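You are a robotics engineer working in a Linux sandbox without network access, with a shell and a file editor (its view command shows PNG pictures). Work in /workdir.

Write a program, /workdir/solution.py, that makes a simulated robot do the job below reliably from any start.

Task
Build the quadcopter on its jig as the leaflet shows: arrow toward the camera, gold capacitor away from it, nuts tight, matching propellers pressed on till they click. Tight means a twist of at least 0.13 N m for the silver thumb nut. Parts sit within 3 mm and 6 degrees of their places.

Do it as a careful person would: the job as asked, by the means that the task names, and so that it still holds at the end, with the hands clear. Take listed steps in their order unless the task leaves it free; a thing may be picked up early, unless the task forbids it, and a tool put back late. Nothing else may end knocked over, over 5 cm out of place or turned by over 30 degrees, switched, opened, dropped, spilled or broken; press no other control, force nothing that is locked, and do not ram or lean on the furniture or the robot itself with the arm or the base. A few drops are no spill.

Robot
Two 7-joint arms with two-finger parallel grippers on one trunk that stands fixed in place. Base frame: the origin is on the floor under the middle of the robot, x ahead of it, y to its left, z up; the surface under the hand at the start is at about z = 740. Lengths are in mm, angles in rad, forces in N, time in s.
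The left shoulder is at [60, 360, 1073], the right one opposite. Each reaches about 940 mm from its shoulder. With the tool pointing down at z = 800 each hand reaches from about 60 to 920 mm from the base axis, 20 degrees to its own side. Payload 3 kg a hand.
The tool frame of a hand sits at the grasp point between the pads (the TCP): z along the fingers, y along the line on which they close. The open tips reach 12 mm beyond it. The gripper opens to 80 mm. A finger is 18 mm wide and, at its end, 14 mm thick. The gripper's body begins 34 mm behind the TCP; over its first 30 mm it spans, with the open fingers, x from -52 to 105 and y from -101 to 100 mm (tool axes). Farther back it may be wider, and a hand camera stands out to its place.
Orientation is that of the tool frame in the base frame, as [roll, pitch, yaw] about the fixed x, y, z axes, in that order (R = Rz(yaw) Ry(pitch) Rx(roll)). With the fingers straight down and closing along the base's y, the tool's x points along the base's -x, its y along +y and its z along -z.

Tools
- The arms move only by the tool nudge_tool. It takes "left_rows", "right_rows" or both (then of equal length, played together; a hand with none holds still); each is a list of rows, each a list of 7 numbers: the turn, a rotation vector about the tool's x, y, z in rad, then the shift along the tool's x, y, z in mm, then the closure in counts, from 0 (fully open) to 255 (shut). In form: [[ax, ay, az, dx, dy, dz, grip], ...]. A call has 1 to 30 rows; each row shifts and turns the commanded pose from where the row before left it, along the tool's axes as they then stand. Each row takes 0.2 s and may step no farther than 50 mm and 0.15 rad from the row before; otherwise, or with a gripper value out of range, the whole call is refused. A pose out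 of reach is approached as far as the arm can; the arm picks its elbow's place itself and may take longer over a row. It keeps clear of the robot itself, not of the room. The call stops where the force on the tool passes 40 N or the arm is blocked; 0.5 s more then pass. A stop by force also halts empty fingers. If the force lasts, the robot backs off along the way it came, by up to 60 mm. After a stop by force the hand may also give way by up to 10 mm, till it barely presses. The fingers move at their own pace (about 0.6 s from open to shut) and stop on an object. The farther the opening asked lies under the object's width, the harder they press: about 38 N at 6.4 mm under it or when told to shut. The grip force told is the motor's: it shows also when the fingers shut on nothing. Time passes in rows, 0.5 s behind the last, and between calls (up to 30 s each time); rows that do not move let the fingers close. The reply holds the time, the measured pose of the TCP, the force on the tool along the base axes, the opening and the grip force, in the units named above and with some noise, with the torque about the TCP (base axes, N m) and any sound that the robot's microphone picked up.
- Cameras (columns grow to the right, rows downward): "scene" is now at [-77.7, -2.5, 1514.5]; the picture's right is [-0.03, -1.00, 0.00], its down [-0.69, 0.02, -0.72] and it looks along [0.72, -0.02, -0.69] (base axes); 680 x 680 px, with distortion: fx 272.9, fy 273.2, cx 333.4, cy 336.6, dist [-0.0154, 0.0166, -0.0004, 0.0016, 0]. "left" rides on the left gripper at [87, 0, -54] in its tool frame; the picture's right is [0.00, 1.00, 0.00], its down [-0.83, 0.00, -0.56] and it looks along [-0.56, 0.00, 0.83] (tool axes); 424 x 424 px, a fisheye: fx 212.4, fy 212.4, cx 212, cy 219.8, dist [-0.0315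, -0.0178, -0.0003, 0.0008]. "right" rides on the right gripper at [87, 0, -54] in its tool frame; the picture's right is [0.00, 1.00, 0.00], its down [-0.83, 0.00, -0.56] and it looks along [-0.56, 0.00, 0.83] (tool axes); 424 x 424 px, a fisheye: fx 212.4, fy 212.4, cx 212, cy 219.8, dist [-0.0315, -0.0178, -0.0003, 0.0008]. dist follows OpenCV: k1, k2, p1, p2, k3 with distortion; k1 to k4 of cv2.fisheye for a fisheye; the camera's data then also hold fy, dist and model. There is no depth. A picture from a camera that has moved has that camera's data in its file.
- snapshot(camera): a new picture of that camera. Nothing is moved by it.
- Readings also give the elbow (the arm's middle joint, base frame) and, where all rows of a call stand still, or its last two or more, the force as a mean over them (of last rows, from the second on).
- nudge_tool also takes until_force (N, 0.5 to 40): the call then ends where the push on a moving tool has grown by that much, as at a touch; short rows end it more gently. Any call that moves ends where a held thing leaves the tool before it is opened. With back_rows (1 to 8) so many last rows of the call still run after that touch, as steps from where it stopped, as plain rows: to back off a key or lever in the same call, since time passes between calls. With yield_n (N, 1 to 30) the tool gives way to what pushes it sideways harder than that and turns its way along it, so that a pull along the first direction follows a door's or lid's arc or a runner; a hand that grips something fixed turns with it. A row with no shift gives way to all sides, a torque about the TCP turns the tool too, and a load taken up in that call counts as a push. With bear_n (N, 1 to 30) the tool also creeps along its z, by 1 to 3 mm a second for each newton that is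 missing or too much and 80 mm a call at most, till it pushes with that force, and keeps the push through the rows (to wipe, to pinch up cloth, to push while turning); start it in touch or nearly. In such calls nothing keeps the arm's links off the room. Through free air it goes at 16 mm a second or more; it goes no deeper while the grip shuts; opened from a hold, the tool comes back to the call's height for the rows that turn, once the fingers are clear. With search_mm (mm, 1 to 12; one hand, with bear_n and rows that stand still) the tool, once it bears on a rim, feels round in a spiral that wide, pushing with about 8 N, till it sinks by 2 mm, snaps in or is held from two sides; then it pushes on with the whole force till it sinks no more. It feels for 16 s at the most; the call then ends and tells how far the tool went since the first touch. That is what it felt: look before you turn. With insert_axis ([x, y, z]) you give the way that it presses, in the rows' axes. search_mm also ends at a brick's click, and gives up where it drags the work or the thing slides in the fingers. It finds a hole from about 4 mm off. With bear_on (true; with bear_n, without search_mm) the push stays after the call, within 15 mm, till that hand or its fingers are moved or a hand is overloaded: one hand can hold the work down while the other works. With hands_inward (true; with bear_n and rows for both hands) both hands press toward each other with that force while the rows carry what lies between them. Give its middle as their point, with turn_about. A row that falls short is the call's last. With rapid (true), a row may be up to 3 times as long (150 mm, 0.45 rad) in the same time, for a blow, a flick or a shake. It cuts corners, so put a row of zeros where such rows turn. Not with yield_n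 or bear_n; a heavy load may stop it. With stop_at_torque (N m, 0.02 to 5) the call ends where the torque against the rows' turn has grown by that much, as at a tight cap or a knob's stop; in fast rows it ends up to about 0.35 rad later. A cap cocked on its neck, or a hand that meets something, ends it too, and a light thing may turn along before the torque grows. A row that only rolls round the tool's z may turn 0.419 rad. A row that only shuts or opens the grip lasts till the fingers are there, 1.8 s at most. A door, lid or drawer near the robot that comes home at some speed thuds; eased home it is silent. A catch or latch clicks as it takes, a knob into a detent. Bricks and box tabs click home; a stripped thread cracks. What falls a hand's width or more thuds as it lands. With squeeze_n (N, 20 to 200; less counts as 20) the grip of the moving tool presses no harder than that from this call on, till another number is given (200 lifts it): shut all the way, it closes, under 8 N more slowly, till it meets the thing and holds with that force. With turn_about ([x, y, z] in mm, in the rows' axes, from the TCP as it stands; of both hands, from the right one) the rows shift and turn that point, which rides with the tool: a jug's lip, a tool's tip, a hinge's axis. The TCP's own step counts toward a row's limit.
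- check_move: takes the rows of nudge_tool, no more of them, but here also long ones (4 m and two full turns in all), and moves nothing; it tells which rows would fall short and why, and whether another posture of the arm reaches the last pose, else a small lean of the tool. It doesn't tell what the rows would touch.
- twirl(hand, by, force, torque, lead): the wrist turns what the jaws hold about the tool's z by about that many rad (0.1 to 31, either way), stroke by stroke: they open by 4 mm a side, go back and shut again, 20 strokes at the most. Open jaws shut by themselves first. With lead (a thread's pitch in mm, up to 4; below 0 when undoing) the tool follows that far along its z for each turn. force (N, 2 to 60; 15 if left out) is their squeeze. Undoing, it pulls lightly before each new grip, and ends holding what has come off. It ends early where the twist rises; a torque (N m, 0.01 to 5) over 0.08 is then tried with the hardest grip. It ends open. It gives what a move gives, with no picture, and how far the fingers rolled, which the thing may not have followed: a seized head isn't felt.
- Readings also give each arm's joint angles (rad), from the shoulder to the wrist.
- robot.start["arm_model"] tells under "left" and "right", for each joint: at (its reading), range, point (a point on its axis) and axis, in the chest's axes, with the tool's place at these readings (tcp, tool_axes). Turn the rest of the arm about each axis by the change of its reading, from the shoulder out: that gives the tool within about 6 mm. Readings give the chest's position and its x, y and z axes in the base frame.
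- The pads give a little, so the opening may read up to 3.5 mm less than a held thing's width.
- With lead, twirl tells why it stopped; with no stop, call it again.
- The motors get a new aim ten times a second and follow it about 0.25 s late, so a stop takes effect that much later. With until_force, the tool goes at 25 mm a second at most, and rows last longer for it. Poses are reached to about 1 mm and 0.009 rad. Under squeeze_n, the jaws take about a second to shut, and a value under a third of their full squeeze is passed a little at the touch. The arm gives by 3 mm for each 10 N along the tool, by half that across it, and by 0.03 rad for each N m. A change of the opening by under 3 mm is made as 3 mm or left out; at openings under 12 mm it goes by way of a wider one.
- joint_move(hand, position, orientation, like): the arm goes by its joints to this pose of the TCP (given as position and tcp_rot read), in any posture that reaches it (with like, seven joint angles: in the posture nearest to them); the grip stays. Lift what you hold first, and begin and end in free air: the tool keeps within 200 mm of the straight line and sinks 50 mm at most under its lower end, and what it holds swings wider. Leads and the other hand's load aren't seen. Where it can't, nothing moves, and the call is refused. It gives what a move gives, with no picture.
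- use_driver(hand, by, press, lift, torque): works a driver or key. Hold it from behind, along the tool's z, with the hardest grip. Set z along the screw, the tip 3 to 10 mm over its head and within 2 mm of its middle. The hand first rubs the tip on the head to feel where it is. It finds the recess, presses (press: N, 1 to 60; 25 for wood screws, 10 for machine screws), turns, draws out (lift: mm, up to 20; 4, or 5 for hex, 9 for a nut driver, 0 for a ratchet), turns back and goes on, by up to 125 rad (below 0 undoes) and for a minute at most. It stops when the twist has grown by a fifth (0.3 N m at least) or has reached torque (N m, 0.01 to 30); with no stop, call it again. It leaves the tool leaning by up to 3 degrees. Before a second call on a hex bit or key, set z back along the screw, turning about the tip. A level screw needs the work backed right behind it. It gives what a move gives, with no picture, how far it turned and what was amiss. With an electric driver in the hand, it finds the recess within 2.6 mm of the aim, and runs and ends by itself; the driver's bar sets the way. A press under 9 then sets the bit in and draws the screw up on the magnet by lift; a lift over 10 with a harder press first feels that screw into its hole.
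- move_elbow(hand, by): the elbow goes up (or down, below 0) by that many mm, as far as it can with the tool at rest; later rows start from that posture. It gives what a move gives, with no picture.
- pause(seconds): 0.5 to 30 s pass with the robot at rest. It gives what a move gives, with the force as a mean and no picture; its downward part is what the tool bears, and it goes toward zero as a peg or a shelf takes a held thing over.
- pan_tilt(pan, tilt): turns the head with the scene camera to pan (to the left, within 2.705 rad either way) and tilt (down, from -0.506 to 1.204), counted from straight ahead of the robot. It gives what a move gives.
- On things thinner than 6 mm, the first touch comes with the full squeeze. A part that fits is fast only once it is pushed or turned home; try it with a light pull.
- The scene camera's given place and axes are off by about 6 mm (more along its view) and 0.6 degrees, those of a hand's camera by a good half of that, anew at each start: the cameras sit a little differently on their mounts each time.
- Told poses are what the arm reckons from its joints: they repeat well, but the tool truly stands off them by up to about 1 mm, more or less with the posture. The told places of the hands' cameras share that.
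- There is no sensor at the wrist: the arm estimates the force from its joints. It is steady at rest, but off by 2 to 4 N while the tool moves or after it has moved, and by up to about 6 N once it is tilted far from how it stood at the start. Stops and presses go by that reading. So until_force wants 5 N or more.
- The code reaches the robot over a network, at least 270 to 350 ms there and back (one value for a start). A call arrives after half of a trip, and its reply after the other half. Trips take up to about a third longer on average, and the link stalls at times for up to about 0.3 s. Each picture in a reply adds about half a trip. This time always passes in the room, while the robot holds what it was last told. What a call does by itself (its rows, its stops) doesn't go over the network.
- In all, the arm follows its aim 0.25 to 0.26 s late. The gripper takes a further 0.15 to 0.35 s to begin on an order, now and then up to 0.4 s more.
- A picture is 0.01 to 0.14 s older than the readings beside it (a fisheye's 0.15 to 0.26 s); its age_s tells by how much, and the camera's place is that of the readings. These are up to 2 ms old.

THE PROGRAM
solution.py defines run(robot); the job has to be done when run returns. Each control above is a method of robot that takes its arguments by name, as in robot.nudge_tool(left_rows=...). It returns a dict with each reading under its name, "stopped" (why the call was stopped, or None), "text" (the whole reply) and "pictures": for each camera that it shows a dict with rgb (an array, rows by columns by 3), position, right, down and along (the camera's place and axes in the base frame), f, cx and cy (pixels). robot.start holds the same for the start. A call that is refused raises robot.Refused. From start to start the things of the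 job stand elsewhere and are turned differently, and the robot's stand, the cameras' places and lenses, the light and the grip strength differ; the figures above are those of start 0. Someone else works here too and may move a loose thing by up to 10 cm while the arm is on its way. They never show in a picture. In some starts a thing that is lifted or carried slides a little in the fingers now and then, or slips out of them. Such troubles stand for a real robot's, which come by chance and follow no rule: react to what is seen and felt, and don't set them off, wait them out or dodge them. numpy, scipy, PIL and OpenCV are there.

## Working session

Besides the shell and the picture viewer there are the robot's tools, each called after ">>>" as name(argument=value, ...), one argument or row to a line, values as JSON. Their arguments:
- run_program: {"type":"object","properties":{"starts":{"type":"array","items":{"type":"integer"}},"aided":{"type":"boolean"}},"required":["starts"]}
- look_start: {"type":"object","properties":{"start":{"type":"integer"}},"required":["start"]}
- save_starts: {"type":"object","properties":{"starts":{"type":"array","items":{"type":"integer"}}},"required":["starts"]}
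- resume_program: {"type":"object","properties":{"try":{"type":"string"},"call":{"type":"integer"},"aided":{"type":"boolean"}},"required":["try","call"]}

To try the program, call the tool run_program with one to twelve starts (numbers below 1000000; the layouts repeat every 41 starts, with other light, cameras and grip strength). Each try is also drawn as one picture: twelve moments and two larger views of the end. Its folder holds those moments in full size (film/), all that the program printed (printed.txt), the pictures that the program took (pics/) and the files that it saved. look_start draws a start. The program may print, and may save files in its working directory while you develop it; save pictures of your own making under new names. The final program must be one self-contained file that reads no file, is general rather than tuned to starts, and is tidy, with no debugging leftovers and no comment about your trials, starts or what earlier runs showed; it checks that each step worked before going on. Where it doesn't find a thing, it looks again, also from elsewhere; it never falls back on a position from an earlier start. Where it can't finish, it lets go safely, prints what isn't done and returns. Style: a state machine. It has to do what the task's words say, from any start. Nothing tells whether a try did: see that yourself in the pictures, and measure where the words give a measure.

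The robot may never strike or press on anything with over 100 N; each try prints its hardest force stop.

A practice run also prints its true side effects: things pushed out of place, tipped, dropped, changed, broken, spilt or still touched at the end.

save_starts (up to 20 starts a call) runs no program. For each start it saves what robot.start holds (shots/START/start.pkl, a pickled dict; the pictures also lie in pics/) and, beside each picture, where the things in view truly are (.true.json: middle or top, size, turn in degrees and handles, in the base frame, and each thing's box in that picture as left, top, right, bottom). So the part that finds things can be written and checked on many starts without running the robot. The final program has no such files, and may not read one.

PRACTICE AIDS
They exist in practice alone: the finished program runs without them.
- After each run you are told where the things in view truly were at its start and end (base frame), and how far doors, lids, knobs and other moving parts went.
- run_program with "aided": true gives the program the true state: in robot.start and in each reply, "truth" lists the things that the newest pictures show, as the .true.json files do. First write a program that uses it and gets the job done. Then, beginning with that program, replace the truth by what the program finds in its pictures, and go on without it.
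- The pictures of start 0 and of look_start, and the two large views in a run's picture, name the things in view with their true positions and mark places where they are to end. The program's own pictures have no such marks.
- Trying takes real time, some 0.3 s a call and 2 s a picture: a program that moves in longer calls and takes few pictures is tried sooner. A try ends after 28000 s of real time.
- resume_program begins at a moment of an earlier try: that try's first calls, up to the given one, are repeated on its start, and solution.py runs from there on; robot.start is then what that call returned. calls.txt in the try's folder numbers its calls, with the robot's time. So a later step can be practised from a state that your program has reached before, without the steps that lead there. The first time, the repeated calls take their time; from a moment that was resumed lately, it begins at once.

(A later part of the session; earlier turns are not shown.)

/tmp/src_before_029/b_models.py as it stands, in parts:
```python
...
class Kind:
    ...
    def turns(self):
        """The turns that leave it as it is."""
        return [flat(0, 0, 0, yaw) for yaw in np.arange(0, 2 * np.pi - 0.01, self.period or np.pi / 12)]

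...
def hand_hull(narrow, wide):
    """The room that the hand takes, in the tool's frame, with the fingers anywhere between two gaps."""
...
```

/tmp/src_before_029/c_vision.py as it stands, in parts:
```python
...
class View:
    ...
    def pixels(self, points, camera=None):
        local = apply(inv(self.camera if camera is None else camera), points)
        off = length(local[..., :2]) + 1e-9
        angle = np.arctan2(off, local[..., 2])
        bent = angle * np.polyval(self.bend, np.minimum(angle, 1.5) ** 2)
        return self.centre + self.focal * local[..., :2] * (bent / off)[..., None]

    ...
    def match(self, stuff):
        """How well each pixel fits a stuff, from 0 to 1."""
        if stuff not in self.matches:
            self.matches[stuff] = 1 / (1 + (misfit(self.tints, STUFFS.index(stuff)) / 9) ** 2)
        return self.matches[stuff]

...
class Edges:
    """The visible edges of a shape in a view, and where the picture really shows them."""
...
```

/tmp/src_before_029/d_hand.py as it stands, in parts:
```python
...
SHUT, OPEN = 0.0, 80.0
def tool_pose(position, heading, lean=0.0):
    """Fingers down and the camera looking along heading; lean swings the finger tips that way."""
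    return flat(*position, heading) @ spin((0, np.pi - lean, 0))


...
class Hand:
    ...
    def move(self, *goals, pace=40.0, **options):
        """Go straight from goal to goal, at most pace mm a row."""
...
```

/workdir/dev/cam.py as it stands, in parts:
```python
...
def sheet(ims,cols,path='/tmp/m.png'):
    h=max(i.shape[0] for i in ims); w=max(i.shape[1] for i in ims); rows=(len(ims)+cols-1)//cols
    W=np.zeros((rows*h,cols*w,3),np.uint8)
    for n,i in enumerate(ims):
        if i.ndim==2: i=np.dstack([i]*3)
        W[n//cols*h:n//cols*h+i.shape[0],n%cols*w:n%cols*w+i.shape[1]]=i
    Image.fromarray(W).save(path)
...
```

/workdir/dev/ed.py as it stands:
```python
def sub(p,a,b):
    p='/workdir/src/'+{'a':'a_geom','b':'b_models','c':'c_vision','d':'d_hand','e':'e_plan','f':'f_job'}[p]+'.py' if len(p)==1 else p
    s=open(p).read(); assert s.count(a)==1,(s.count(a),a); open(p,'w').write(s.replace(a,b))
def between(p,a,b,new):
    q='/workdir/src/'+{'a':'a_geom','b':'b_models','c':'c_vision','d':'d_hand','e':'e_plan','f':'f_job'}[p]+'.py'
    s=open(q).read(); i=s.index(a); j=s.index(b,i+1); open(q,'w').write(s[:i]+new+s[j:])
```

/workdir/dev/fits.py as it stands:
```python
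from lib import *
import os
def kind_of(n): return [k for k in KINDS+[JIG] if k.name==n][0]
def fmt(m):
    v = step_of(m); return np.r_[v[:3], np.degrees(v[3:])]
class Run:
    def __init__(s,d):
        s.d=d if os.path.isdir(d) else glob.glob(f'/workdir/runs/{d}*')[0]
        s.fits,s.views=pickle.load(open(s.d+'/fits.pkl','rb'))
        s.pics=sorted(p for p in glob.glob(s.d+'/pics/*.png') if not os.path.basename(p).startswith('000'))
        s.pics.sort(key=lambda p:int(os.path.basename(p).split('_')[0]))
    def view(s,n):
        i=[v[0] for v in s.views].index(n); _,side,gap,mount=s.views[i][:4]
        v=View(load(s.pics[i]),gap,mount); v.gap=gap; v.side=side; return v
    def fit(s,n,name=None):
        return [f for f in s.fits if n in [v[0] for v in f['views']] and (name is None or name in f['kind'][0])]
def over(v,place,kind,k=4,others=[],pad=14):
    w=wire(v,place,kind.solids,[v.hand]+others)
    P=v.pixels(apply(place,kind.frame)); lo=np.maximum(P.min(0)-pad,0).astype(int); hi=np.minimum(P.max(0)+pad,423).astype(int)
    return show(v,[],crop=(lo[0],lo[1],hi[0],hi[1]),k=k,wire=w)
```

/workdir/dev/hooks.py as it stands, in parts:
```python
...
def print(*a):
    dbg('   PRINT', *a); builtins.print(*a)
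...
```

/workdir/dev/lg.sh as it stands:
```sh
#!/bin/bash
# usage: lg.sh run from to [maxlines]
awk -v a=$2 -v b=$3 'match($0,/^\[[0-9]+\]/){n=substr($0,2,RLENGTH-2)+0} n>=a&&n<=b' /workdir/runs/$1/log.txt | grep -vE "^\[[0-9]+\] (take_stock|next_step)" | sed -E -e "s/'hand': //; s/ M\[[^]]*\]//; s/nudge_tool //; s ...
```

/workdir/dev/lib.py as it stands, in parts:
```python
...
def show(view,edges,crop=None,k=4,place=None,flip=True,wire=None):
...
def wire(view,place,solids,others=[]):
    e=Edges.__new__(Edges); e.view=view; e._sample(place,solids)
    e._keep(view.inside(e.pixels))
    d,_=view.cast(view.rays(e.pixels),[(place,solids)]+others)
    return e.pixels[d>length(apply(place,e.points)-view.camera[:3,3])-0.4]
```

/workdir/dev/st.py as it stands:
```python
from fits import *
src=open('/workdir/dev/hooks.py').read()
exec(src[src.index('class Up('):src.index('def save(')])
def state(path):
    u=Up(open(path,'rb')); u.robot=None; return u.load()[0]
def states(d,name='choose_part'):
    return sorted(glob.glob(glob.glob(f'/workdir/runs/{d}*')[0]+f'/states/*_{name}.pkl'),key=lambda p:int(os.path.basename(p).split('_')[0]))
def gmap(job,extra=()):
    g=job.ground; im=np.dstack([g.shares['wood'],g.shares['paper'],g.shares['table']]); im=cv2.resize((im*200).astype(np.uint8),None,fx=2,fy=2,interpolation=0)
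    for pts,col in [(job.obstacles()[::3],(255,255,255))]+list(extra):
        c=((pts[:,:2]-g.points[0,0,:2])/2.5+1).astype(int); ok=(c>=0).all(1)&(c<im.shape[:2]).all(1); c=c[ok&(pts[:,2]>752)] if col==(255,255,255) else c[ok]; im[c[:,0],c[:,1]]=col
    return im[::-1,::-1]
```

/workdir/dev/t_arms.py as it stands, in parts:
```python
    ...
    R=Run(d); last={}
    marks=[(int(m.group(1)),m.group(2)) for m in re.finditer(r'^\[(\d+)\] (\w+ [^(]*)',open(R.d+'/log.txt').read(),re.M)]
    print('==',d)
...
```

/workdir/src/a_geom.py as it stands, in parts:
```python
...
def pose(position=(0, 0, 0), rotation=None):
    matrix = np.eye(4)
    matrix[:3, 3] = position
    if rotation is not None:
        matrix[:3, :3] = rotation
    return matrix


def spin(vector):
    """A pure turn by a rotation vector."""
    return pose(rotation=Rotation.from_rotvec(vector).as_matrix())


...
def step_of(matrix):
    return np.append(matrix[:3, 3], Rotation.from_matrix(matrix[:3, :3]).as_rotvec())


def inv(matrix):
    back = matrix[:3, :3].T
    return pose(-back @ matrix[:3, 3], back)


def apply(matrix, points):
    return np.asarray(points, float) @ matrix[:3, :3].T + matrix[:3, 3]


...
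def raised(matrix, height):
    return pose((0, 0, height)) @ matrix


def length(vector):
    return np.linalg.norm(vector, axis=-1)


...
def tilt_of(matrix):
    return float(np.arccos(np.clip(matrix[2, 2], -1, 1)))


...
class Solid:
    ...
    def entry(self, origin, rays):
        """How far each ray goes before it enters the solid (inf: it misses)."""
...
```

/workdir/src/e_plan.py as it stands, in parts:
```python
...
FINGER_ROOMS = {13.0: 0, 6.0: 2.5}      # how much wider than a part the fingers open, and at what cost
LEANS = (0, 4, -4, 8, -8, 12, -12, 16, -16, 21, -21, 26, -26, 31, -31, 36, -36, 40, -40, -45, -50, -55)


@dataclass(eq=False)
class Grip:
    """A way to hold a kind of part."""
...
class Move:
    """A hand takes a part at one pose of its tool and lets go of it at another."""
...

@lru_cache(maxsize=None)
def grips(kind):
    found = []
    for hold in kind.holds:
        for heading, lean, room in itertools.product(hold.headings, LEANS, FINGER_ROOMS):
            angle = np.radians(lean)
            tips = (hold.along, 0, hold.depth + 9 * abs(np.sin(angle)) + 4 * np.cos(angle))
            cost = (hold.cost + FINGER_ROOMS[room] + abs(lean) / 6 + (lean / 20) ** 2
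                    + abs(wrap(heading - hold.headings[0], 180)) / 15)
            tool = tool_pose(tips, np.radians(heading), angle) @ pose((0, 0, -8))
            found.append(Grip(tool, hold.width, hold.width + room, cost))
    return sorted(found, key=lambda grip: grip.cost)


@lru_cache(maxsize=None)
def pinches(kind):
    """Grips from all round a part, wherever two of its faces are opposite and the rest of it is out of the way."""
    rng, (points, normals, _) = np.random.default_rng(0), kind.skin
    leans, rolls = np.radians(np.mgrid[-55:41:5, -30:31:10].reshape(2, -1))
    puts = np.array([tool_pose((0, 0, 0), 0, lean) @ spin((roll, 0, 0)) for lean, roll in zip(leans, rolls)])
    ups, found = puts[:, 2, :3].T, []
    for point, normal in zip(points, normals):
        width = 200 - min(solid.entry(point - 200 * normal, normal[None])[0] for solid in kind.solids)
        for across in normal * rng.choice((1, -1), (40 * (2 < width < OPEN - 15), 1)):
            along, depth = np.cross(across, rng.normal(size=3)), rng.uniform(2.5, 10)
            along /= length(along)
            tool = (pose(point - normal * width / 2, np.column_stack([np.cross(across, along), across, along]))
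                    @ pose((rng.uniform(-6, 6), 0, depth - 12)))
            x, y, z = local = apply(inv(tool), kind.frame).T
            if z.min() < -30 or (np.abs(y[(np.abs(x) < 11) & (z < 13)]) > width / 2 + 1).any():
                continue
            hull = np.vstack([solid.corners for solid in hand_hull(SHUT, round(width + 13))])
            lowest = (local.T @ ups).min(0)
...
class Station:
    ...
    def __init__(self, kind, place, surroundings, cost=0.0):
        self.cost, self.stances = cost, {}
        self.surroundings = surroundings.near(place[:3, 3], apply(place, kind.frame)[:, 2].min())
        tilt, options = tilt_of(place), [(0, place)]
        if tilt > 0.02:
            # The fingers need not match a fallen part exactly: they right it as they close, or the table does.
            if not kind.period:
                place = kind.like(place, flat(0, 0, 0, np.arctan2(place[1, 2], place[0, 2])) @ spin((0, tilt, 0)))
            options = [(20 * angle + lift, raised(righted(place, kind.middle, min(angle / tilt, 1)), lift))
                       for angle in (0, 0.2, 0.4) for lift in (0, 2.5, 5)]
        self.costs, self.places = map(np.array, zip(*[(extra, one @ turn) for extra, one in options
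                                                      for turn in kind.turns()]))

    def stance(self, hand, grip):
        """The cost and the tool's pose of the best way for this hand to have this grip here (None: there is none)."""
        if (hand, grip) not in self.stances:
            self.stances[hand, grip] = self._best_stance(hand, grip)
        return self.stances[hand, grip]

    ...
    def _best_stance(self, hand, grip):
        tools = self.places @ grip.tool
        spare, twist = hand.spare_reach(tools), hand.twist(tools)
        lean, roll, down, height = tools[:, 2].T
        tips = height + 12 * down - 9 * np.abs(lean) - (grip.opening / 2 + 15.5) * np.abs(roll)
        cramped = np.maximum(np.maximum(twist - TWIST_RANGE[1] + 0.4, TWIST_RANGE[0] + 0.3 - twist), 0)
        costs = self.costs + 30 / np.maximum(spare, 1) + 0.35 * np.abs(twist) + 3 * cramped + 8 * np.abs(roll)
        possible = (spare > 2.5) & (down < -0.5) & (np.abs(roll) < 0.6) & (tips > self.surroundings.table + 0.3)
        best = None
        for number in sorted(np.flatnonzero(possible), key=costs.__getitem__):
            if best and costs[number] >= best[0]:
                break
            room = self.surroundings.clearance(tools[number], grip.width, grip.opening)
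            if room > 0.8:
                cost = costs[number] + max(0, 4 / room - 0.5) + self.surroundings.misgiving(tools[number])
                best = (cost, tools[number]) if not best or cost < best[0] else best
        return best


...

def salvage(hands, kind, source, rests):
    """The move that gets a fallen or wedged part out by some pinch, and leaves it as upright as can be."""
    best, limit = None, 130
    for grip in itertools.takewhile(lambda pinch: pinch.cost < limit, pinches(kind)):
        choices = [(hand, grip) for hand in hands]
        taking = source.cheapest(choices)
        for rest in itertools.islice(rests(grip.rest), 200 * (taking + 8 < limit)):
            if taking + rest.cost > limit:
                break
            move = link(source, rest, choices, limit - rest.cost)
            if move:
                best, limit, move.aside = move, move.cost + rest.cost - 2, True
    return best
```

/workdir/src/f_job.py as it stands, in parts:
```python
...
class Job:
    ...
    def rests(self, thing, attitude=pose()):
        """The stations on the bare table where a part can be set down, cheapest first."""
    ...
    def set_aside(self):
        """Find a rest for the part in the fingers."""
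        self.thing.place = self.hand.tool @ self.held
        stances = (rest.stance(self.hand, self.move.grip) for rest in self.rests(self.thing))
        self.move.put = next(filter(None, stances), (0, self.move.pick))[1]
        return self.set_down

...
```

```bash
kill -- -$(cat /tmp/bash_jobs.1000/f7d17ffd8395/pid); cd /workdir/dev && python3 - <<'P'
from ed import *
between('e','@lru_cache(maxsize=None)\ndef pinches','@dataclass(eq=False)\nclass Surroundings:','''@lru_cache(maxsize=None)
def pinches(kind):
    """Grips from all round a part, wherever two of its faces are opposite and the rest of it is out of the way."""
    rng, (points, normals, _) = np.random.default_rng(0), kind.skin
    found, count = [], 72 // min(len(kind.turns()), 6)
    for point, normal in zip(points, normals):
        width = 200 - min(solid.entry(point - 200 * normal, normal[None])[0] for solid in kind.solids)
        for across in normal * rng.choice((1, -1), (count * (2 < width < OPEN - 15), 1)):
            along, depth, middle = np.cross(across, rng.normal(size=3)), rng.uniform(3, 10), point - normal * width / 2
            axes = np.array([np.cross(across, along), across, along])
            tool = pose(middle, axes.T / length(axes)) @ pose((rng.uniform(-6, 6), 0, depth - 12))
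            x, y, z = apply(inv(tool), kind.frame).T
            if z.min() > -30 and (np.abs(y[(np.abs(x) < 11) & (z < 13)]) < width / 2 + 1).all():
                cost, rest = best_release(kind, tool, round(width + max(FINGER_ROOMS)))
                cost += 20 / depth + 12 / width + length(middle - kind.middle) / 6
                found += [Grip(tool, width, round(width + room), cost + more, rest)
                          for room, more in FINGER_ROOMS.items()]
    return sorted(found, key=lambda grip: grip.cost)


def best_release(kind, tool, opening):
    """The cost and the pose of a part so held that is as upright and as low over the table as the hand allows."""
    ups, hull = RELEASES[:, 2, :3].T, np.vstack([solid.corners for solid in hand_hull(SHUT, opening)])
    lowest, upright = (apply(inv(tool), kind.frame) @ ups).min(0), tool[2, :3] @ ups
    heights = np.maximum(-lowest, 3.5 - (hull @ ups).min(0))
    tilts = np.arccos(np.clip(np.abs(upright) if kind.reversible else upright, -1, 1))
    costs = 20 * tilts + (heights + lowest) + 0.3 * (heights + apply(inv(tool), kind.middle) @ ups) + 3 * ups[2]
    best = costs.argmin()
    return costs[best], raised(RELEASES[best], heights[best]) @ inv(tool)


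''')
sub('e','''-40, -45, -50, -55)
''','''-40, -45, -50, -55)
RELEASES = np.array([tool_pose((0, 0, 0), 0, lean) @ spin((roll, 0, 0))
                     for lean in np.radians(range(-55, 41, 5)) for roll in np.radians(range(-30, 31, 10))])
''')
between('e','        tilt, options = tilt_of(place)','    def stance(self, hand, grip):','''        self.places = place @ np.array(kind.turns())

''')
sub('e','costs = self.costs + 30 / np','costs = 30 / np')
between('e','def salvage(','\n\n\n','''def salvage(hands, kind, source, rests):
    """The move that gets a fallen or wedged part out by some pinch, and leaves it as upright as can be."""
    best, limit = None, 130
    for grip, hand in itertools.product(pinches(kind), hands):
        pick = grip.cost + 2 < limit and source.stance(hand, grip)
        put = pick and grip.cost + pick[0] < limit and best_put(rests(grip.rest), hand, grip)
        if put:
            best, limit = Move(hand, grip, pick[1], put[1], grip.cost + pick[0] + put[0], True), grip.cost + pick[0] - 1
    return best


def best_put(rests, hand, grip):
    """The cost and the tool's pose of the best way to set a part so held down on one of the rests (None: no way)."""
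    best = None
    for rest in itertools.islice(rests, 400):
        if best and rest.cost + 2 > best[0]:
            break
        put = rest.stance(hand, grip)
        if put and (not best or rest.cost + put[0] < best[0]):
            best = rest.cost + put[0], put[1]
    return best''')
sub('f','''        stances = (rest.stance(self.hand, self.move.grip) for rest in self.rests(self.thing))
        self.move.put = next(filter(None, stances), (0, self.move.pick))[1]
''','''        self.move.put = (best_put(self.rests(self.thing), self.hand, self.move.grip) or (0, self.move.pick))[1]
''')
P
export OMP_NUM_THREADS=1; timeout 500 python3 t_salv.py 028_start79 028_start84 028_start85 028_start88 028_start62 027_start75
```

```text
94 green motor arm at [675. 235. 774.] tilt 90 n7160 1.2+0.2s left w27.3+13 at [-1.  5. 23.] cost 19/31 pick lean 23 roll -16 mis 0 put lean -55 roll -0 [803. 212. 773.] tilt 12 fall 0
199 orange motor arm at [695. -88. 751.] tilt 140 n7160 1.2+0.8s 
273 orange motor arm at [695. -88. 751.] tilt 140 n7160 0.0+0.8s 
350 orange motor arm at [695. -89. 747.] tilt 141 n7160 0.0+0.8s 
467 orange motor arm at [667. 621. 793.] tilt 82 n7160 0.0+0.1s left w27.3+13 at [-0.  3. 20.] cost 14/28 pick lean 33 roll 22 mis 0 put lean -45 roll -0 [623. 556. 765.] tilt 0 fall 0
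113 orange motor arm at [803. -82. 754.] tilt 92 n7160 0.0+0.5s right w5.9+13 at [-57.  -1.   3.] cost 33/50 pick lean 15 roll -2 mis 0 put lean 5 roll 30 [596. -76. 767.] tilt 60 fall 0
175 orange motor arm at [803. -82. 754.] tilt 92 n7160 0.0+0.7s right w5.9+13 at [-62.  -3.   3.] cost 34/48 pick lean 15 roll -2 mis 0 put lean 5 roll 30 [569.  16. 770.] tilt 60 fall 0
193 orange motor arm at [794. -73. 761.] tilt 93 n7160 0.0+1.4s right w5.9+13 at [-97.   1.   3.] cost 40/52 pick lean 24 roll -3 mis 0 put lean 20 roll 28 [545.  -7. 773.] tilt 62 fall 0
208 orange motor arm at [788. -68. 765.] tilt 95 n7160 0.0+1.8s right w5.9+13 at [-91.  -6.   3.] cost 39/54 pick lean 17 roll -5 mis 0 put lean 20 roll 28 [551.  -7. 772.] tilt 62 fall 0
223 orange motor arm at [790. -70. 763.] tilt 91 n7160 0.0+1.7s right w5.9+13 at [-93.  -4.   3.] cost 39/51 pick lean 16 roll -1 mis 0 put lean 15 roll 29 [548.  -5. 773.] tilt 61 fall 0
359 thumb nut at [ 600. -203.  755.] tilt 180 n2736 0.3+3.9s right w18.2+13 at [1. 3. 6.] cost 45/56 pick lean 28 roll -0 mis 0 put lean -50 roll -0 [586. -36. 758.] tilt 102 fall 1
408 thumb nut at [ 600. -203.  755.] tilt 180 n2736 0.0+3.9s right w18.2+13 at [1. 3. 6.] cost 45/56 pick lean 28 roll -0 mis 0 put lean -50 roll -0 [586. -96. 758.] tilt 102 fall 1
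455 thumb nut at [ 600. -203.  755.] tilt 180 n2736 0.0+3.9s right w18.2+13 at [1. 3. 6.] cost 45/55 pick lean 28 roll -0 mis 0 put lean -50 roll -0 [586. -96. 758.] tilt 102 fall 1
527 thumb nut at [ 600. -203.  755.] tilt 180 n2736 0.0+3.9s right w18.2+13 at [1. 3. 6.] cost 45/55 pick lean 28 roll -0 mis 0 put lean -50 roll -0 [586. -36. 758.] tilt 102 fall 1
183 orange motor arm at [695.  55. 815.] tilt 13 n7160 0.0+0.0s left w15.3+13 at [-46.   0.   5.] cost 11/22 pick lean -8 roll 1 mis 0 put lean 0 roll 0 [588.  42. 757.] tilt 5 fall 0
369 red sleeve at [773. -29. 783.] tilt 2 n4608 0.4+6.9s left w11.5+13 at [-0.  2. 26.] cost 8/18 pick lean 31 roll -1 mis 0 put lean 30 roll -0 [ 729. -120.  772.] tilt 0 fall 0
389 red sleeve at [ 750. -120.  756.] tilt 0 n4608 0.0+0.0s right w11.5+13 at [-2. -2. 13.] cost 5/12 pick lean 9 roll -0 mis 0 put lean 10 roll -0 [ 747. -141.  760.] tilt 1 fall 0
495 red sleeve at [ 704. -364.  766.] tilt 16 n4608 0.0+20.1s 
519 red sleeve at [ 704. -364.  766.] tilt 16 n4608 0.0+20.2s 
545 red sleeve at [ 704. -364.  766.] tilt 16 n4608 0.0+18.9s 
1137 green propeller at [681.  -2. 794.] tilt 0 n298 0.3+0.2s 
311 top plate at [695.  -4. 804.] tilt 31 n1500 0.4+0.0s left w24.0+13 at [-5. -0. 12.] cost 4/13 pick lean 25 roll 10 mis 0 put lean -5 roll -0 [586.   0. 759.] tilt 1 fall 0
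110 orange motor arm at [528. 148. 746.] tilt 90 n7160 0.0+0.6s left w5.9+13 at [-51.   3.   3.] cost 33/47 pick lean 10 roll 0 mis 0 put lean -5 roll -30 [600.  73. 767.] tilt 60 fall 0
116 orange motor arm at [527. 149. 756.] tilt 90 n7160 0.0+0.1s left w26.7+13 at [-0.  1. 19.] cost 20/30 pick lean -44 roll 13 mis 0 put lean 35 roll -0 [590.  89. 767.] tilt 10 fall 0
366 top plate at [ 750. -120.  748.] tilt 0 n1500 0.0+0.1s right w24.0+13 at [ 0. -1. 14.] cost 7/15 pick lean 22 roll 0 mis 0 put lean 22 roll 2 [ 750. -123.  761.] tilt 2 fall 0
```

```bash
cd /workdir && W=150 dev/lg.sh 028_start88 330 640 3000 | grep -v "refine" | grep -vE "^ #" | head -90
```

```text
[351] let_go far right sleeve
[353] inspect far right sleeve
 PRINT far right sleeve: the part doesn't seem to sit on its seat
[354] search far right sleeve
 red sleeve [ 702.02 -365.52 747.96 89.76] tilt 0
 red sleeve [ 698.48 -425.08 746.72 153.92] tilt 0
 red sleeve [773.17 -29.92 767.88 91.38] tilt 2
[369] choose_part far right sleeve
 plan right grip [ 1.66 0. -27.61 0. -12. 0. ] open 13 cost 20.4 ASIDE [ 748.82 -121.18 768.63] twist 52 spare 44
[369] measure_part far right sleeve
[377] grasp far right sleeve
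 held [0.47 0.13 1.36 0.29 0.05 0.08] gap 10.5
[382] set_down far right sleeve
[389] choose_part far right sleeve
 plan right grip [ 0.56 0. -26.6 0. -4. 0. ] open 13 cost 5.8 twist -27 spare 81
[389] measure_part far right sleeve
[395] grasp far right sleeve
 held [ 0.04 0.01 0.05 0.02 -0.1 -0.1 ] gap 10.5
[400] carry far right sleeve
[401] align far right sleeve
 part vs seat [-0.63 0.09 48.77 -0.01 0. 0. ] held [-0.64 0.02 3.86 0.01 -5.3 -0.09]
[403] insert far right sleeve
 part vs seat [-6.39 0.53 0.57 0.04 0.12 -0. ] held [-0.64 0.02 3.86 0.01 -5.3 -0.09]
[438] let_go far right sleeve
[440] inspect far right sleeve
 PRINT far right sleeve: the part doesn't seem to sit on its seat
[441] search far right sleeve
 red sleeve [ 702.02 -365.52 747.96 89.76] tilt 0
 red sleeve [ 698.48 -425.08 746.72 153.92] tilt 0
 red sleeve [771.25 -29.71 767.69 96.22] tilt 0
[454] choose_part far right sleeve
 PRINT far right sleeve: there is no way to take the part where it lies
[454] search far right sleeve
 red sleeve [771.22 -29.53 767.72 88.88] tilt 0
 red sleeve [ 705.84 -359.73 751.59 -81.98] tilt 16
 red sleeve [ 698.61 -425.29 747.34 134.31] tilt 0
 red sleeve [ 702.6 -365.56 747.73 -135.51] tilt 1
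[495] choose_part far right sleeve
 plan left grip [ 2.87 0. -28.43 0. -21. 0. ] open 13 cost 13.4 twist -3 spare 57
[495] measure_part far right sleeve
[502] grasp far right sleeve
 held [ 0.63 0.09 0.61 0.11 0.2 -0.24] gap 11.2
[507] carry far right sleeve
[511] align far right sleeve
 part vs seat [-0.01 0.17 48.98 0.25 -0.16 0. ] held [ 0.35 0.15 0.24 -0. 0.06 -0.08]
[514] insert far right sleeve
 part vs seat [ 0.97 -0.12 -0.01 0.25 -0.28 0. ] held [ 0.35 0.15 0.24 -0. 0.06 -0.08]
[516] let_go far right sleeve
[518] inspect far right sleeve
[519] choose_part far right sleeve
[519] choose_part near right sleeve
 plan right grip [ -0. 0. -26. 0. 0. 0.] open 13 cost 3.7 twist -5 spare 157
[519] measure_part near right sleeve
[530] grasp near right sleeve
 held [ 0.06 -0.02 -0.08 -0.03 -0. -0.09] gap 11.2
[535] carry near right sleeve
[537] align near right sleeve
 part vs seat [ 0.15 -0.46 48.72 -0.11 0.06 0. ] held [-0.08 -0.21 -0.21 0.19 0.05 -0.07]
[540] insert near right sleeve
 part vs seat [ 0.63 -0.18 0.12 -0.11 0.06 0. ] held [-0.08 -0.21 -0.21 0.19 0.05 -0.07]
[542] let_go near right sleeve
[544] inspect near right sleeve
[545] choose_part near right sleeve
[545] choose_part near left sleeve
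 PRINT near left sleeve: there is no way to take the part where it lies
[545] search near left sleeve
 red sleeve [ 702.36 -365.7 747.8 46.48] tilt 0
[561] choose_part near left sleeve
 plan right grip [ -0. 0. -26. 0. 0. 0.] open 13 cost 4.2 twist -2 spare 157
[561] measure_part near left sleeve
[565] grasp near left sleeve
 held [-0.3 0.09 -0.02 0.21 0.11 -0.18] gap 11.2
[570] carry near left sleeve
[574] align near left sleeve
 part vs seat [-0.19 0.54 48.33 0.03 0.02 -0. ] held [-0.42 0.33 -0.23 0.06 0.2 -0.17]
[577] insert near left sleeve
 part vs seat [ 0.32 0.77 -0.37 0.03 -0.09 0. ] held [-0.42 0.33 -0.23 0.06 0.2 -0.17]
[579] let_go near left sleeve
[581] inspect near left sleeve
[582] choose_part near left sleeve
[582] choose_part top plate
 plan right grip [ -0. 0. -16.8 0. 0. 0. ] open 13 cost 2.3 twist 1 spare 30
[582] measure_part top plate
[587] grasp top plate
 held [-0.55 -0.06 -0.35 -0.21 0. 0.16] gap 22.3
[592] carry top plate
[593] align top plate
 part vs seat [-0.46 0.56 18.4 0.14 0.13 0.22] held [-1.21 -0. -0.21 -0.15 0.12 0.09]
[596] insert top plate
 part vs seat [ 0.44 0.18 -0.7 -0.09 0.13 0.1 ] held [-1.21 -0. -0.21 -0.15 0.12 0.09]
```

```bash
cd /workdir && W=170 dev/lg.sh 028_start88 325 353 60 | grep -v "refine.*tilt [1-9][0-9]"; echo; W=170 dev/lg.sh 028_start88 395 440 60
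```

```text
[351] let_go far right sleeve
[353] inspect far right sleeve
 refine ['red sleeve'] [354] d [ 0.07 0.8 -1.11 -0.18 -0.02 -0.01] at [780.36 -31.41 767.63 -0.06] tilt 0 agreed 0.23
 PRINT far right sleeve: the part doesn't seem to sit on its seat

[395] grasp far right sleeve
 #397 {uf: 7.0} -> p[749.4, -120.3, 780.4] F[-0.5, 0.0, -0.3] g24.5/0.0 {}
 #398 {uf: 7.0} -> p[749.7, -120.0, 767.4] F[-1.3, -0.5, -0.3] g24.5/0.0 {}
 held [ 0.04 0.01 0.05 0.02 -0.1 -0.1 ] gap 10.5
[400] carry far right sleeve
[401] align far right sleeve
 refine ['red sleeve'] [402] d [-0.24 -0.01 -0.29 -0.01 0.15 0.01] at [780.67 -32.46 817.26 -14.91] tilt 0 agreed 0.46
 refine ['red sleeve'] [402] d [-1.44 -0. 0.31 0.02 3.9 -0.01] at [779.52 -32.14 817.87 -14.93] tilt 4 agreed 0.61
 refine ['red sleeve'] [402] d [ 3.01 -0.01 -0.16 -0.03 -5.68 -0.02] at [783.81 -33.3 814.39 -14.92] tilt 6 agreed 0.73
 refine ['red sleeve'] [402] d [ 3.34 -0.02 2.41 0. -5.2 -0.02] at [784.13 -33.38 813.95 -14.92] tilt 5 agreed 0.74
 refine ['jig'] [402] d [-0.65 0.43 0.05 0.04 0. -0. ] at [748.81 -0.1 741.07 -0.1 ] tilt 0 agreed 0.78
 part vs seat [-0.63 0.09 48.77 -0.01 0. 0. ] held [-0.64 0.02 3.86 0.01 -5.3 -0.09]
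[403] insert far right sleeve
 #404 {uf: 7.0} -> p[779.7, -32.1, 841.8] F[-0.1, -0.7, 0.9] g10.5/35.9 {'stopped': 'r9 changed'
 #405 {uf: 7.0} -> p[780.1, -31.9, 841.8] F[-0.3, -0.4, 0.9] g10.5/36.4 {'stopped': 'r5 changed'
 #406 {uf: 7.0} -> p[780.0, -32.0, 841.8] F[-0.5, -0.4, 0.8] g10.5/35.7 {'stopped': 'r5 changed'
 #411 {uf: 7.0} -> p[778.2, -31.1, 841.8] F[-0.7, 0.6, 0.5] g10.5/36.2 {'stopped': 'r9 changed'
 #412 {uf: 7.0} -> p[778.5, -31.0, 841.8] F[-0.8, 0.4, 0.7] g10.5/36.0 {'stopped': 'r4 changed'
 #413 {uf: 7.0} -> p[778.2, -31.0, 841.8] F[-0.9, 0.3, 0.1] g10.5/36.2 {'stopped': 'r5 changed'
 #418 {uf: 7.0} -> p[780.6, -32.0, 841.5] F[-1.1, -0.5, 1.4] g10.5/36.2 {'stopped': 'r8 changed'
 #419 {uf: 7.0} -> p[780.8, -32.0, 841.5] F[-0.8, -0.5, 1.5] g10.5/36.3 {'stopped': 'r5 changed'
 #420 {uf: 7.0} -> p[780.7, -31.9, 841.5] F[-0.8, -0.3, 1.4] g10.5/36.1 {'stopped': 'r5 changed'
 #425 {uf: 7.0} -> p[780.3, -30.5, 841.6] F[-1.2, -0.7, 1.8] g10.5/36.1 {'stopped': 'r8 changed'
 #426 {uf: 7.0} -> p[780.3, -30.5, 841.6] F[-1.5, -0.7, 1.7] g10.5/36.0 {'stopped': 'r5 changed'
 #427 {uf: 7.0} -> p[780.3, -30.5, 841.5] F[-0.6, -0.4, 2.1] g10.5/36.2 {'stopped': 'r5 changed'
 #432 {uf: 7.0} -> p[779.8, -32.5, 841.6] F[-0.8, -0.9, 0.1] g10.5/36.2 {'stopped': 'r9 changed'
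 #433 {uf: 7.0} -> p[779.8, -32.4, 841.6] F[-0.5, -0.7, 0.1] g10.5/36.0 {'stopped': 'r5 changed'
 #434 {uf: 7.0} -> p[779.7, -32.3, 841.6] F[0.1, -0.8, 0.8] g10.5/35.7 {'stopped': 'r4 changed'
 #437 {uf: 7.0} -> p[776.8, -31.2, 841.8] F[0.0, -0.2, 0.8] g10.5/36.0 {'stopped': 'r9 changed'
 #438 {uf: 7.0} -> p[773.7, -29.8, 800.1] F[-5.3, 1.5, 1.0] g10.5/36.3 {'stopped': 'r30 change'
 part vs seat [-6.39 0.53 0.57 0.04 0.12 -0. ] held [-0.64 0.02 3.86 0.01 -5.3 -0.09]
[438] let_go far right sleeve
[440] inspect far right sleeve
 refine ['red sleeve'] [441] d [ 0.08 0.34 0.07 -0.03 0.01 -0. ] at [780.85 -31.83 769.12 -0.1 ] tilt 0 agreed 0.18
 PRINT far right sleeve: the part doesn't seem to sit on its seat
```

```bash
cd /workdir/dev && cat > t_hold.py <<'P'
from fits import *
import re
for d in sorted(glob.glob('/workdir/runs/02[078]_*')+glob.glob('/workdir/runs/017_*')):
    if not os.path.exists(d+'/fits.pkl'): continue
    r=Run(d); L=open(d+'/log.txt').read().splitlines()
    for i,l in enumerate(L):
        m=re.match(r'\[(\d+)\] align (.*) \(',l)
        if not m: continue
        blk=[]
        for x in L[i+1:]:
            if x.startswith('['): nxt=x; break
            blk.append(x)
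        h=[x for x in blk if 'part vs seat' in x]
        if not h: continue
        held=np.array(h[0].split('held')[1].strip(' []').split(),float)
        if abs(held[2])<1.5 and abs(held[4])<1.5 and abs(held[0])<2: continue
        n=int(re.findall(r'\[(\d+)\] d',[x for x in blk if 'refine' in x][0])[0])
        v=[v for v in r.views if v[0]==n][0]; F=[f for f in r.fits if [x[0] for x in f['views']]==[n] and 'jig' not in f['kind']]
        k=kind_of(F[0]['kind'][0]); c0=apply(F[0]['place'],k.middle)
        T=[t for t in v[4] or [] if length(np.subtract(t['centre'],c0))<14]
        j=i+len(blk)+1; ins=0
        for x in L[j+1:]:
            if x.startswith('['): break
            ins+='#' in x
        print(d[-11:],n,m[2][-16:],'held',held[[0,2,4]],'|',' '.join(f"{np.degrees(step_of(inv(F[0]['place'])@f['out'])[3:]).round(0)[:2]}{(apply(f['out'],k.middle)-c0)[2]:.1f}/{f['agreed']:.2f}" for f in F[:4]),'| T',[((np.array(t['centre'])-c0).round(1),t.get('tilt')) for t in T[:1]],'ins',ins,nxt.split()[1])
P
python3 t_hold.py | cut -c1-230
```

```text
017_start44 148 r left motor arm held [-1.55  2.1   7.13] | [0. 0.]0.1/0.13 [0. 7.]-0.4/0.78 [0. 7.]-0.4/0.54 [0. 7.]-0.4/0.77 | T [(array([ 1.6, -0.7,  0.1]), 7)] ins 3 insert
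017_start44 259 near left sleeve held [-0.33  2.22 -4.58] | [ 0. -0.]0.1/0.61 [-0. -5.]-1.6/0.78 [-0. -5.]-1.8/0.79 [-0. -1.]-5.7/0.35 | T [(array([-0. ,  1.3,  0.3]), 0)] ins 2 insert
017_start44 565  right propeller held [ 0.57 -1.77 -3.24] | [-0. -1.]0.5/0.57 [-2. -3.]1.4/0.72 [-2. -2.]1.4/0.69 [-0. -1.]-5.6/0.16 | T [(array([-0.3, -0.6,  2.3]), 1)] ins 1 insert
017_start44 577  right propeller held [ 0.56 -1.75 -3.07] | [0. 0.]-0.0/0.67 [-1. -1.]0.3/0.70 [-1. -1.]0.3/0.71 [2. 5.]-7.1/0.31 | T [(array([1.1, 0.4, 1.2]), 0)] ins 1 insert
017_start44 815 r left propeller held [-2.01  1.1   2.13] | [0. 1.]-0.3/0.51 [-1.  2.]-0.9/0.66 [ 1. -2.]-0.7/0.30 [-1.  3.]-6.3/0.22 | T [(array([-0.3,  1.1, -0.4]), 4)] ins 2 insert
017_start44 828 r left propeller held [-2.17  1.14  2.36] | [-0.  0.]0.0/0.71 [-0. -0.]-0.1/0.70 [ 1. -2.]0.0/0.40 [-1.  3.]-6.7/0.20 | T [(array([-1.8,  1.3, -0.1]), 0)] ins 1 insert
017_start46 474  right propeller held [-1.88  1.29 -1.71] | [ 1. -1.]-0.1/0.58 [ 0. -2.]-0.1/0.76 [ 1. -2.]-0.1/0.73 [1. 2.]-6.5/0.11 | T [(array([-0.2,  1.3,  0.8]), 1)] ins 2 insert
017_start61 178 r left motor arm held [ 0.48 -0.65 -2.23] | [0. 2.]-0.0/0.96 [0. 2.]-0.0/0.97 [0. 2.]-0.0/0.97 [0. 2.]-0.0/0.96 | T [(array([-0.1,  0.4,  1.1]), 2)] ins 2 insert
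017_start61 568  right propeller held [-0.88 -1.56  0.18] | [-0.  0.]0.2/0.73 [0. 0.]0.1/0.70 [ 0. -1.]0.2/0.42 [ 0. -0.]-6.5/0.20 | T [(array([0.1, 0. , 0.9]), 0)] ins 2 insert
017_start71 750 r left propeller held [ 0.34  2.78 -0.58] | [-0. -0.]-0.1/0.17 [ 0. -1.]-2.9/0.59 [ 0. -1.]-2.8/0.58 [ 0. -1.]-2.8/0.58 | T [(array([-0.9, -0.1, -2.4]), 0)] ins 1 insert
017_start71 762 r left propeller held [ 0.33  2.75 -0.64] | [ 0. -0.]0.0/0.65 [ 1. -1.]0.3/0.57 [1. 0.]0.4/0.65 [ 0. -1.]-5.4/0.21 | T [(array([-0.5, -0.5,  0.6]), 0)] ins 1 insert
017_start73 605  right propeller held [ 0.37 -0.78 -4.49] | [ 0. -0.]0.4/0.62 [-2. -4.]0.7/0.75 [-2. -4.]0.7/0.72 [-0.  0.]-3.1/0.35 | T [(array([0.4, 0.1, 1.4]), 1)] ins 1 insert
017_start73 618  right propeller held [ 0.69 -0.64 -5.07] | [-0. -0.]-0.2/0.70 [-1. -2.]-0.0/0.74 [-1. -2.]0.0/0.72 [-1. -2.]-1.2/0.60 | T [(array([-0.3,  0.9,  0.4]), 1)] ins 1 insert
017_start78 551  right propeller held [ 2.01 -0.68 -0.48] | [ 0. -0.]-0.1/0.64 [ 1. -0.]0.1/0.74 [ 1. -0.]0.1/0.76 [ 1. -2.]-5.7/0.12 | T [(array([ 0.4, -0.8,  1.2]), 1)] ins 2 insert
017_start78 608  right propeller held [ 2.26 -2.47  0.1 ] | [1. 0.]0.3/0.54 [0. 0.]1.7/0.81 [0. 1.]1.8/0.82 [ 0. -2.]-4.5/0.09 | T [(array([ 0.4, -0.4,  1.9]), 1)] ins 2 insert
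020_start57 234 far left sleeve held [ 0.2   0.12 -5.1 ] | [ 0. -0.]-0.2/0.51 [ 0. -5.]-0.3/0.73 [ 0. -1.]-3.5/0.37 [ 0. -2.]-3.6/0.37 | T [(array([ 0.2, -0.4,  1.6]), 0)] ins 2 insert
020_start57 259 far right sleeve held [-1.31  1.77 -4.51] | [-0. -0.]0.1/0.63 [ 0. -1.]-0.1/0.62 [ 0. -5.]-1.9/0.73 [-0. -5.]-2.2/0.79 | T [(array([ 0.1, -1.7,  1.6]), 0)] ins 2 insert
020_start62 75 r left motor arm held [-0.81  0.35  4.07] | [0. 4.]0.1/0.67 [0. 4.]-0.0/0.68 [0. 4.]-0.0/0.68 [0. 4.]0.0/0.60 | T [(array([1.2, 0.7, 1.7]), 4)] ins 2 insert
020_start62 119  right motor arm held [-0.37  0.15  1.71] | [-0.  2.]0.1/0.84 [-0.  2.]0.1/0.84 [-0.  2.]0.1/0.84 [-0.  2.]0.1/0.84 | T [(array([-1. , -0.6,  1.9]), 2)] ins 2 insert
020_start62 179 light controller held [0.53 4.05 3.55] | [ 0. -1.]1.7/0.26 [ 0. -1.]2.1/0.27 [0. 3.]-4.4/0.87 [0. 3.]-4.4/0.86 | T [(array([-0.3, -0.9, -4.6]), 3)] ins 2 insert
020_start62 201 far left sleeve held [ 0.56  1.16 -3.25] | [-0.  0.]-0.1/0.71 [-0. -3.]-1.3/0.85 [-0. -3.]-1.3/0.85 [-0. -0.]-3.3/0.45 | T [(array([-0.8, -0.8, -0.5]), 0)] ins 2 insert
020_start62 220 far right sleeve held [-0.16 -0.45  4.54] | [0. 0.]-0.5/0.61 [0. 5.]0.4/0.87 [ 0. -4.]-2.7/0.79 [ 0. -0.]-6.6/0.34 | T [(array([-0.4, -0.2, -1. ]), 0)] ins 2 insert
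020_start65 235 speed controller held [0.21 0.89 1.73] | [-0.  0.]-0.1/0.68 [-0.  0.]-0.1/0.69 [-0.  0.]-0.2/0.69 [-0. -2.]-7.1/0.04 | T [(array([-0.1, -0. ,  0.1]), 1)] ins 3 insert
020_start73 735 r left propeller held [ 0.85 -0.92 -4.55] | [ 1. -1.]0.2/0.49 [-2. -4.]0.4/0.64 [-2. -4.]0.4/0.64 [-2. -3.]-1.1/0.50 | T [(array([ 0.3, -0. ,  0.9]), 0)] ins 1 insert
020_start75 257 ear right sleeve held [-0.11  7.66 -1.05] | [0. 0.]-0.0/0.19 [-0. -1.]-1.7/0.30 [0. 8.]-2.8/0.51 [-0. -1.]-7.3/0.83 | T [(array([ 1.5, -0.2, -6.9]), 1)] ins 2 insert
027_start57 373 far right nut held [-0.14 -0.9   2.11] | [0. 0.]0.6/0.37 [-0.  2.]1.2/0.62 [-0.  0.]-4.9/0.12 [ 0. -2.]-5.8/0.14 | T [] ins 1 insert
027_start62 197 far left sleeve held [ 0.53  1.96 -2.74] | [-0.  0.]-0.3/0.64 [0. 1.]-0.7/0.75 [-0. -3.]-1.9/0.80 [-0.  1.]-3.9/0.54 | T [(array([-1.2, -1. , -0.8]), 0)] ins 2 insert
027_start62 218 far right sleeve held [ 0.29 -1.22  5.65] | [-0.  0.]-0.2/0.62 [0. 6.]1.0/0.85 [ 0. -3.]-2.2/0.81 [-0.  1.]-5.8/0.33 | T [(array([-1.7, -0.3, -0.5]), 0)] ins 5 insert
027_start72 1312 r left propeller held [ 0.14  2.35 -0.04] | [-0. -0.]-0.8/0.36 [-0.  0.]-1.6/0.54 [0. 0.]-1.7/0.68 [0. 1.]-6.9/0.23 | T [(array([ 0.1,  0.1, -0.2]), 1)] ins 1 insert
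027_start75 263 far left sleeve held [ 0.43  1.07 -3.73] | [ 0. -0.]-0.3/0.62 [-0. -4.]-0.6/0.73 [-0. -4.]-0.7/0.75 [-0. -1.]-3.7/0.40 | T [(array([ 1.3, -0.3,  0.9]), 0)] ins 9 insert
027_start75 833  right propeller held [-0.33  0.52 -4.03] | [ 0. -1.]-0.2/0.74 [-1. -4.]-0.5/0.86 [-1. -4.]-0.6/0.85 [-2. -6.]-2.7/0.80 | T [(array([ 0.3, -0.3,  1.2]), 4)] ins 1 insert
027_start79 1280 r left propeller held [ 0.82  1.72 -1.62] | [0. 0.]-0.9/0.49 [-1. -1.]-1.2/0.63 [-1. -1.]-1.2/0.64 [-0. -1.]-7.8/0.20 | T [(array([ 0.2, -0.3, -0. ]), 0)] ins 4 insert
027_start80 252 ear right sleeve held [-0.52 -1.78  0.36] | [-0.  0.]1.2/0.98 [-0.  0.]2.0/1.00 [-0.  1.]1.8/1.00 [-0. -0.]-3.2/0.24 | T [(array([ 1.4, -0.1,  2.2]), 0)] ins 2 insert
027_start80 412 near right nut held [-0.69 -2.13  1.42] | [-0. -0.]0.5/0.17 [0. 1.]1.6/0.80 [ 0. -0.]-6.4/0.22 [ 0. -0.]-6.8/0.24 | T [(array([2.9, 1. , 0.8]), 2)] ins 5 insert
028_start62 187 light controller held [1.69 4.2  2.2 ] | [0. 0.]0.6/0.18 [-0. -2.]2.1/0.25 [0. 2.]-4.5/0.87 [0. 2.]-4.5/0.88 | T [(array([-1.7, -0.3, -5.7]), 2)] ins 1 insert
028_start62 204 far left sleeve held [-1.12 -0.92  4.37] | [-0.  0.]-0.2/0.77 [-0.  4.]0.6/0.95 [-0. -3.]-1.5/0.81 [-0. -0.]-3.7/0.47 | T [(array([-1.4, -0.7, -0.7]), 0)] ins 5 insert
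028_start62 899  right propeller held [ 1.67  1.55 -1.04] | [-1. -0.]-1.4/0.43 [ 0. -0.]-1.7/0.61 [-1. -1.]-1.7/0.66 [-0. -0.]-4.8/0.11 | T [(array([-0.2, -0.3, -0.9]), 0)] ins 1 insert
028_start84 82 r left motor arm held [-0.98  0.35  2.18] | [0. 2.]0.3/0.80 [0. 2.]0.2/0.83 [0. 2.]0.2/0.83 [0. 2.]0.2/0.72 | T [(array([1.6, 0.6, 1.9]), 2)] ins 2 insert
028_start87 245 far right sleeve held [ 0.09  1.9  -4.23] | [ 0. -0.]0.0/0.60 [ 0. -4.]-1.6/0.86 [ 0. -4.]-1.8/0.86 [ 0. -1.]-5.2/0.36 | T [(array([-0.6,  0.6,  1.1]), 0)] ins 8 insert
028_start88 123  right motor arm held [-0.08  1.63 -0.12] | [-0. -0.]-1.4/0.79 [-0. -0.]-1.9/0.77 [-0. -0.]-1.9/0.77 [-0. -0.]-1.9/0.77 | T [(array([ 0.9, -0.5, -0. ]), 0)] ins 2 insert
028_start88 316 far right sleeve held [-0.29  3.96 -5.59] | [-0.  0.]-0.5/0.52 [-0.  4.]0.3/0.61 [-0. -5.]-3.5/0.77 [-0. -5.]-3.8/0.77 | T [(array([ 1.7, -1.1, -1.1]), 0)] ins 17 insert
028_start88 402 far right sleeve held [-0.64  3.86 -5.3 ] | [-0.  0.]-0.3/0.46 [0. 4.]0.3/0.61 [-0. -6.]-3.2/0.73 [ 0. -5.]-3.7/0.74 | T [(array([ 1.1, -0.5, -0.6]), 0)] ins 17 insert
```

```bash
cd /workdir/dev && cat > t_h2.py <<'P'
from fits import *
ims=[]
for d,n in [('028_start88',402),('028_start87',245),('027_start62',218),('027_start75',263)]:
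    r=Run(d); v=r.view(n); F=[f for f in r.fits if [x[0] for x in f['views']]==[n] and 'jig' not in f['kind']]
    k=kind_of(F[0]['kind'][0]); P=v.pixels(apply(F[0]['place'],k.frame)); lo=(P.min(0)-12).astype(int); hi=(P.max(0)+12).astype(int); crop=(lo[0],lo[1],hi[0],hi[1])
    best=max(F[:4],key=lambda f:f['agreed'])
    ims.append(show(v,[],crop=crop,k=5,wire=np.zeros((0,2))))
    for f in (F[0],best):
        e=Edges(v,f['out'],k.solids,[v.hand],3); ims.append(show(v,[e],crop=crop,k=5,place=[f['out']],wire=wire(v,f['out'],k.solids,[v.hand])))
sheet(ims,6)
P
python3 t_h2.py
```

```text
(no output)
```

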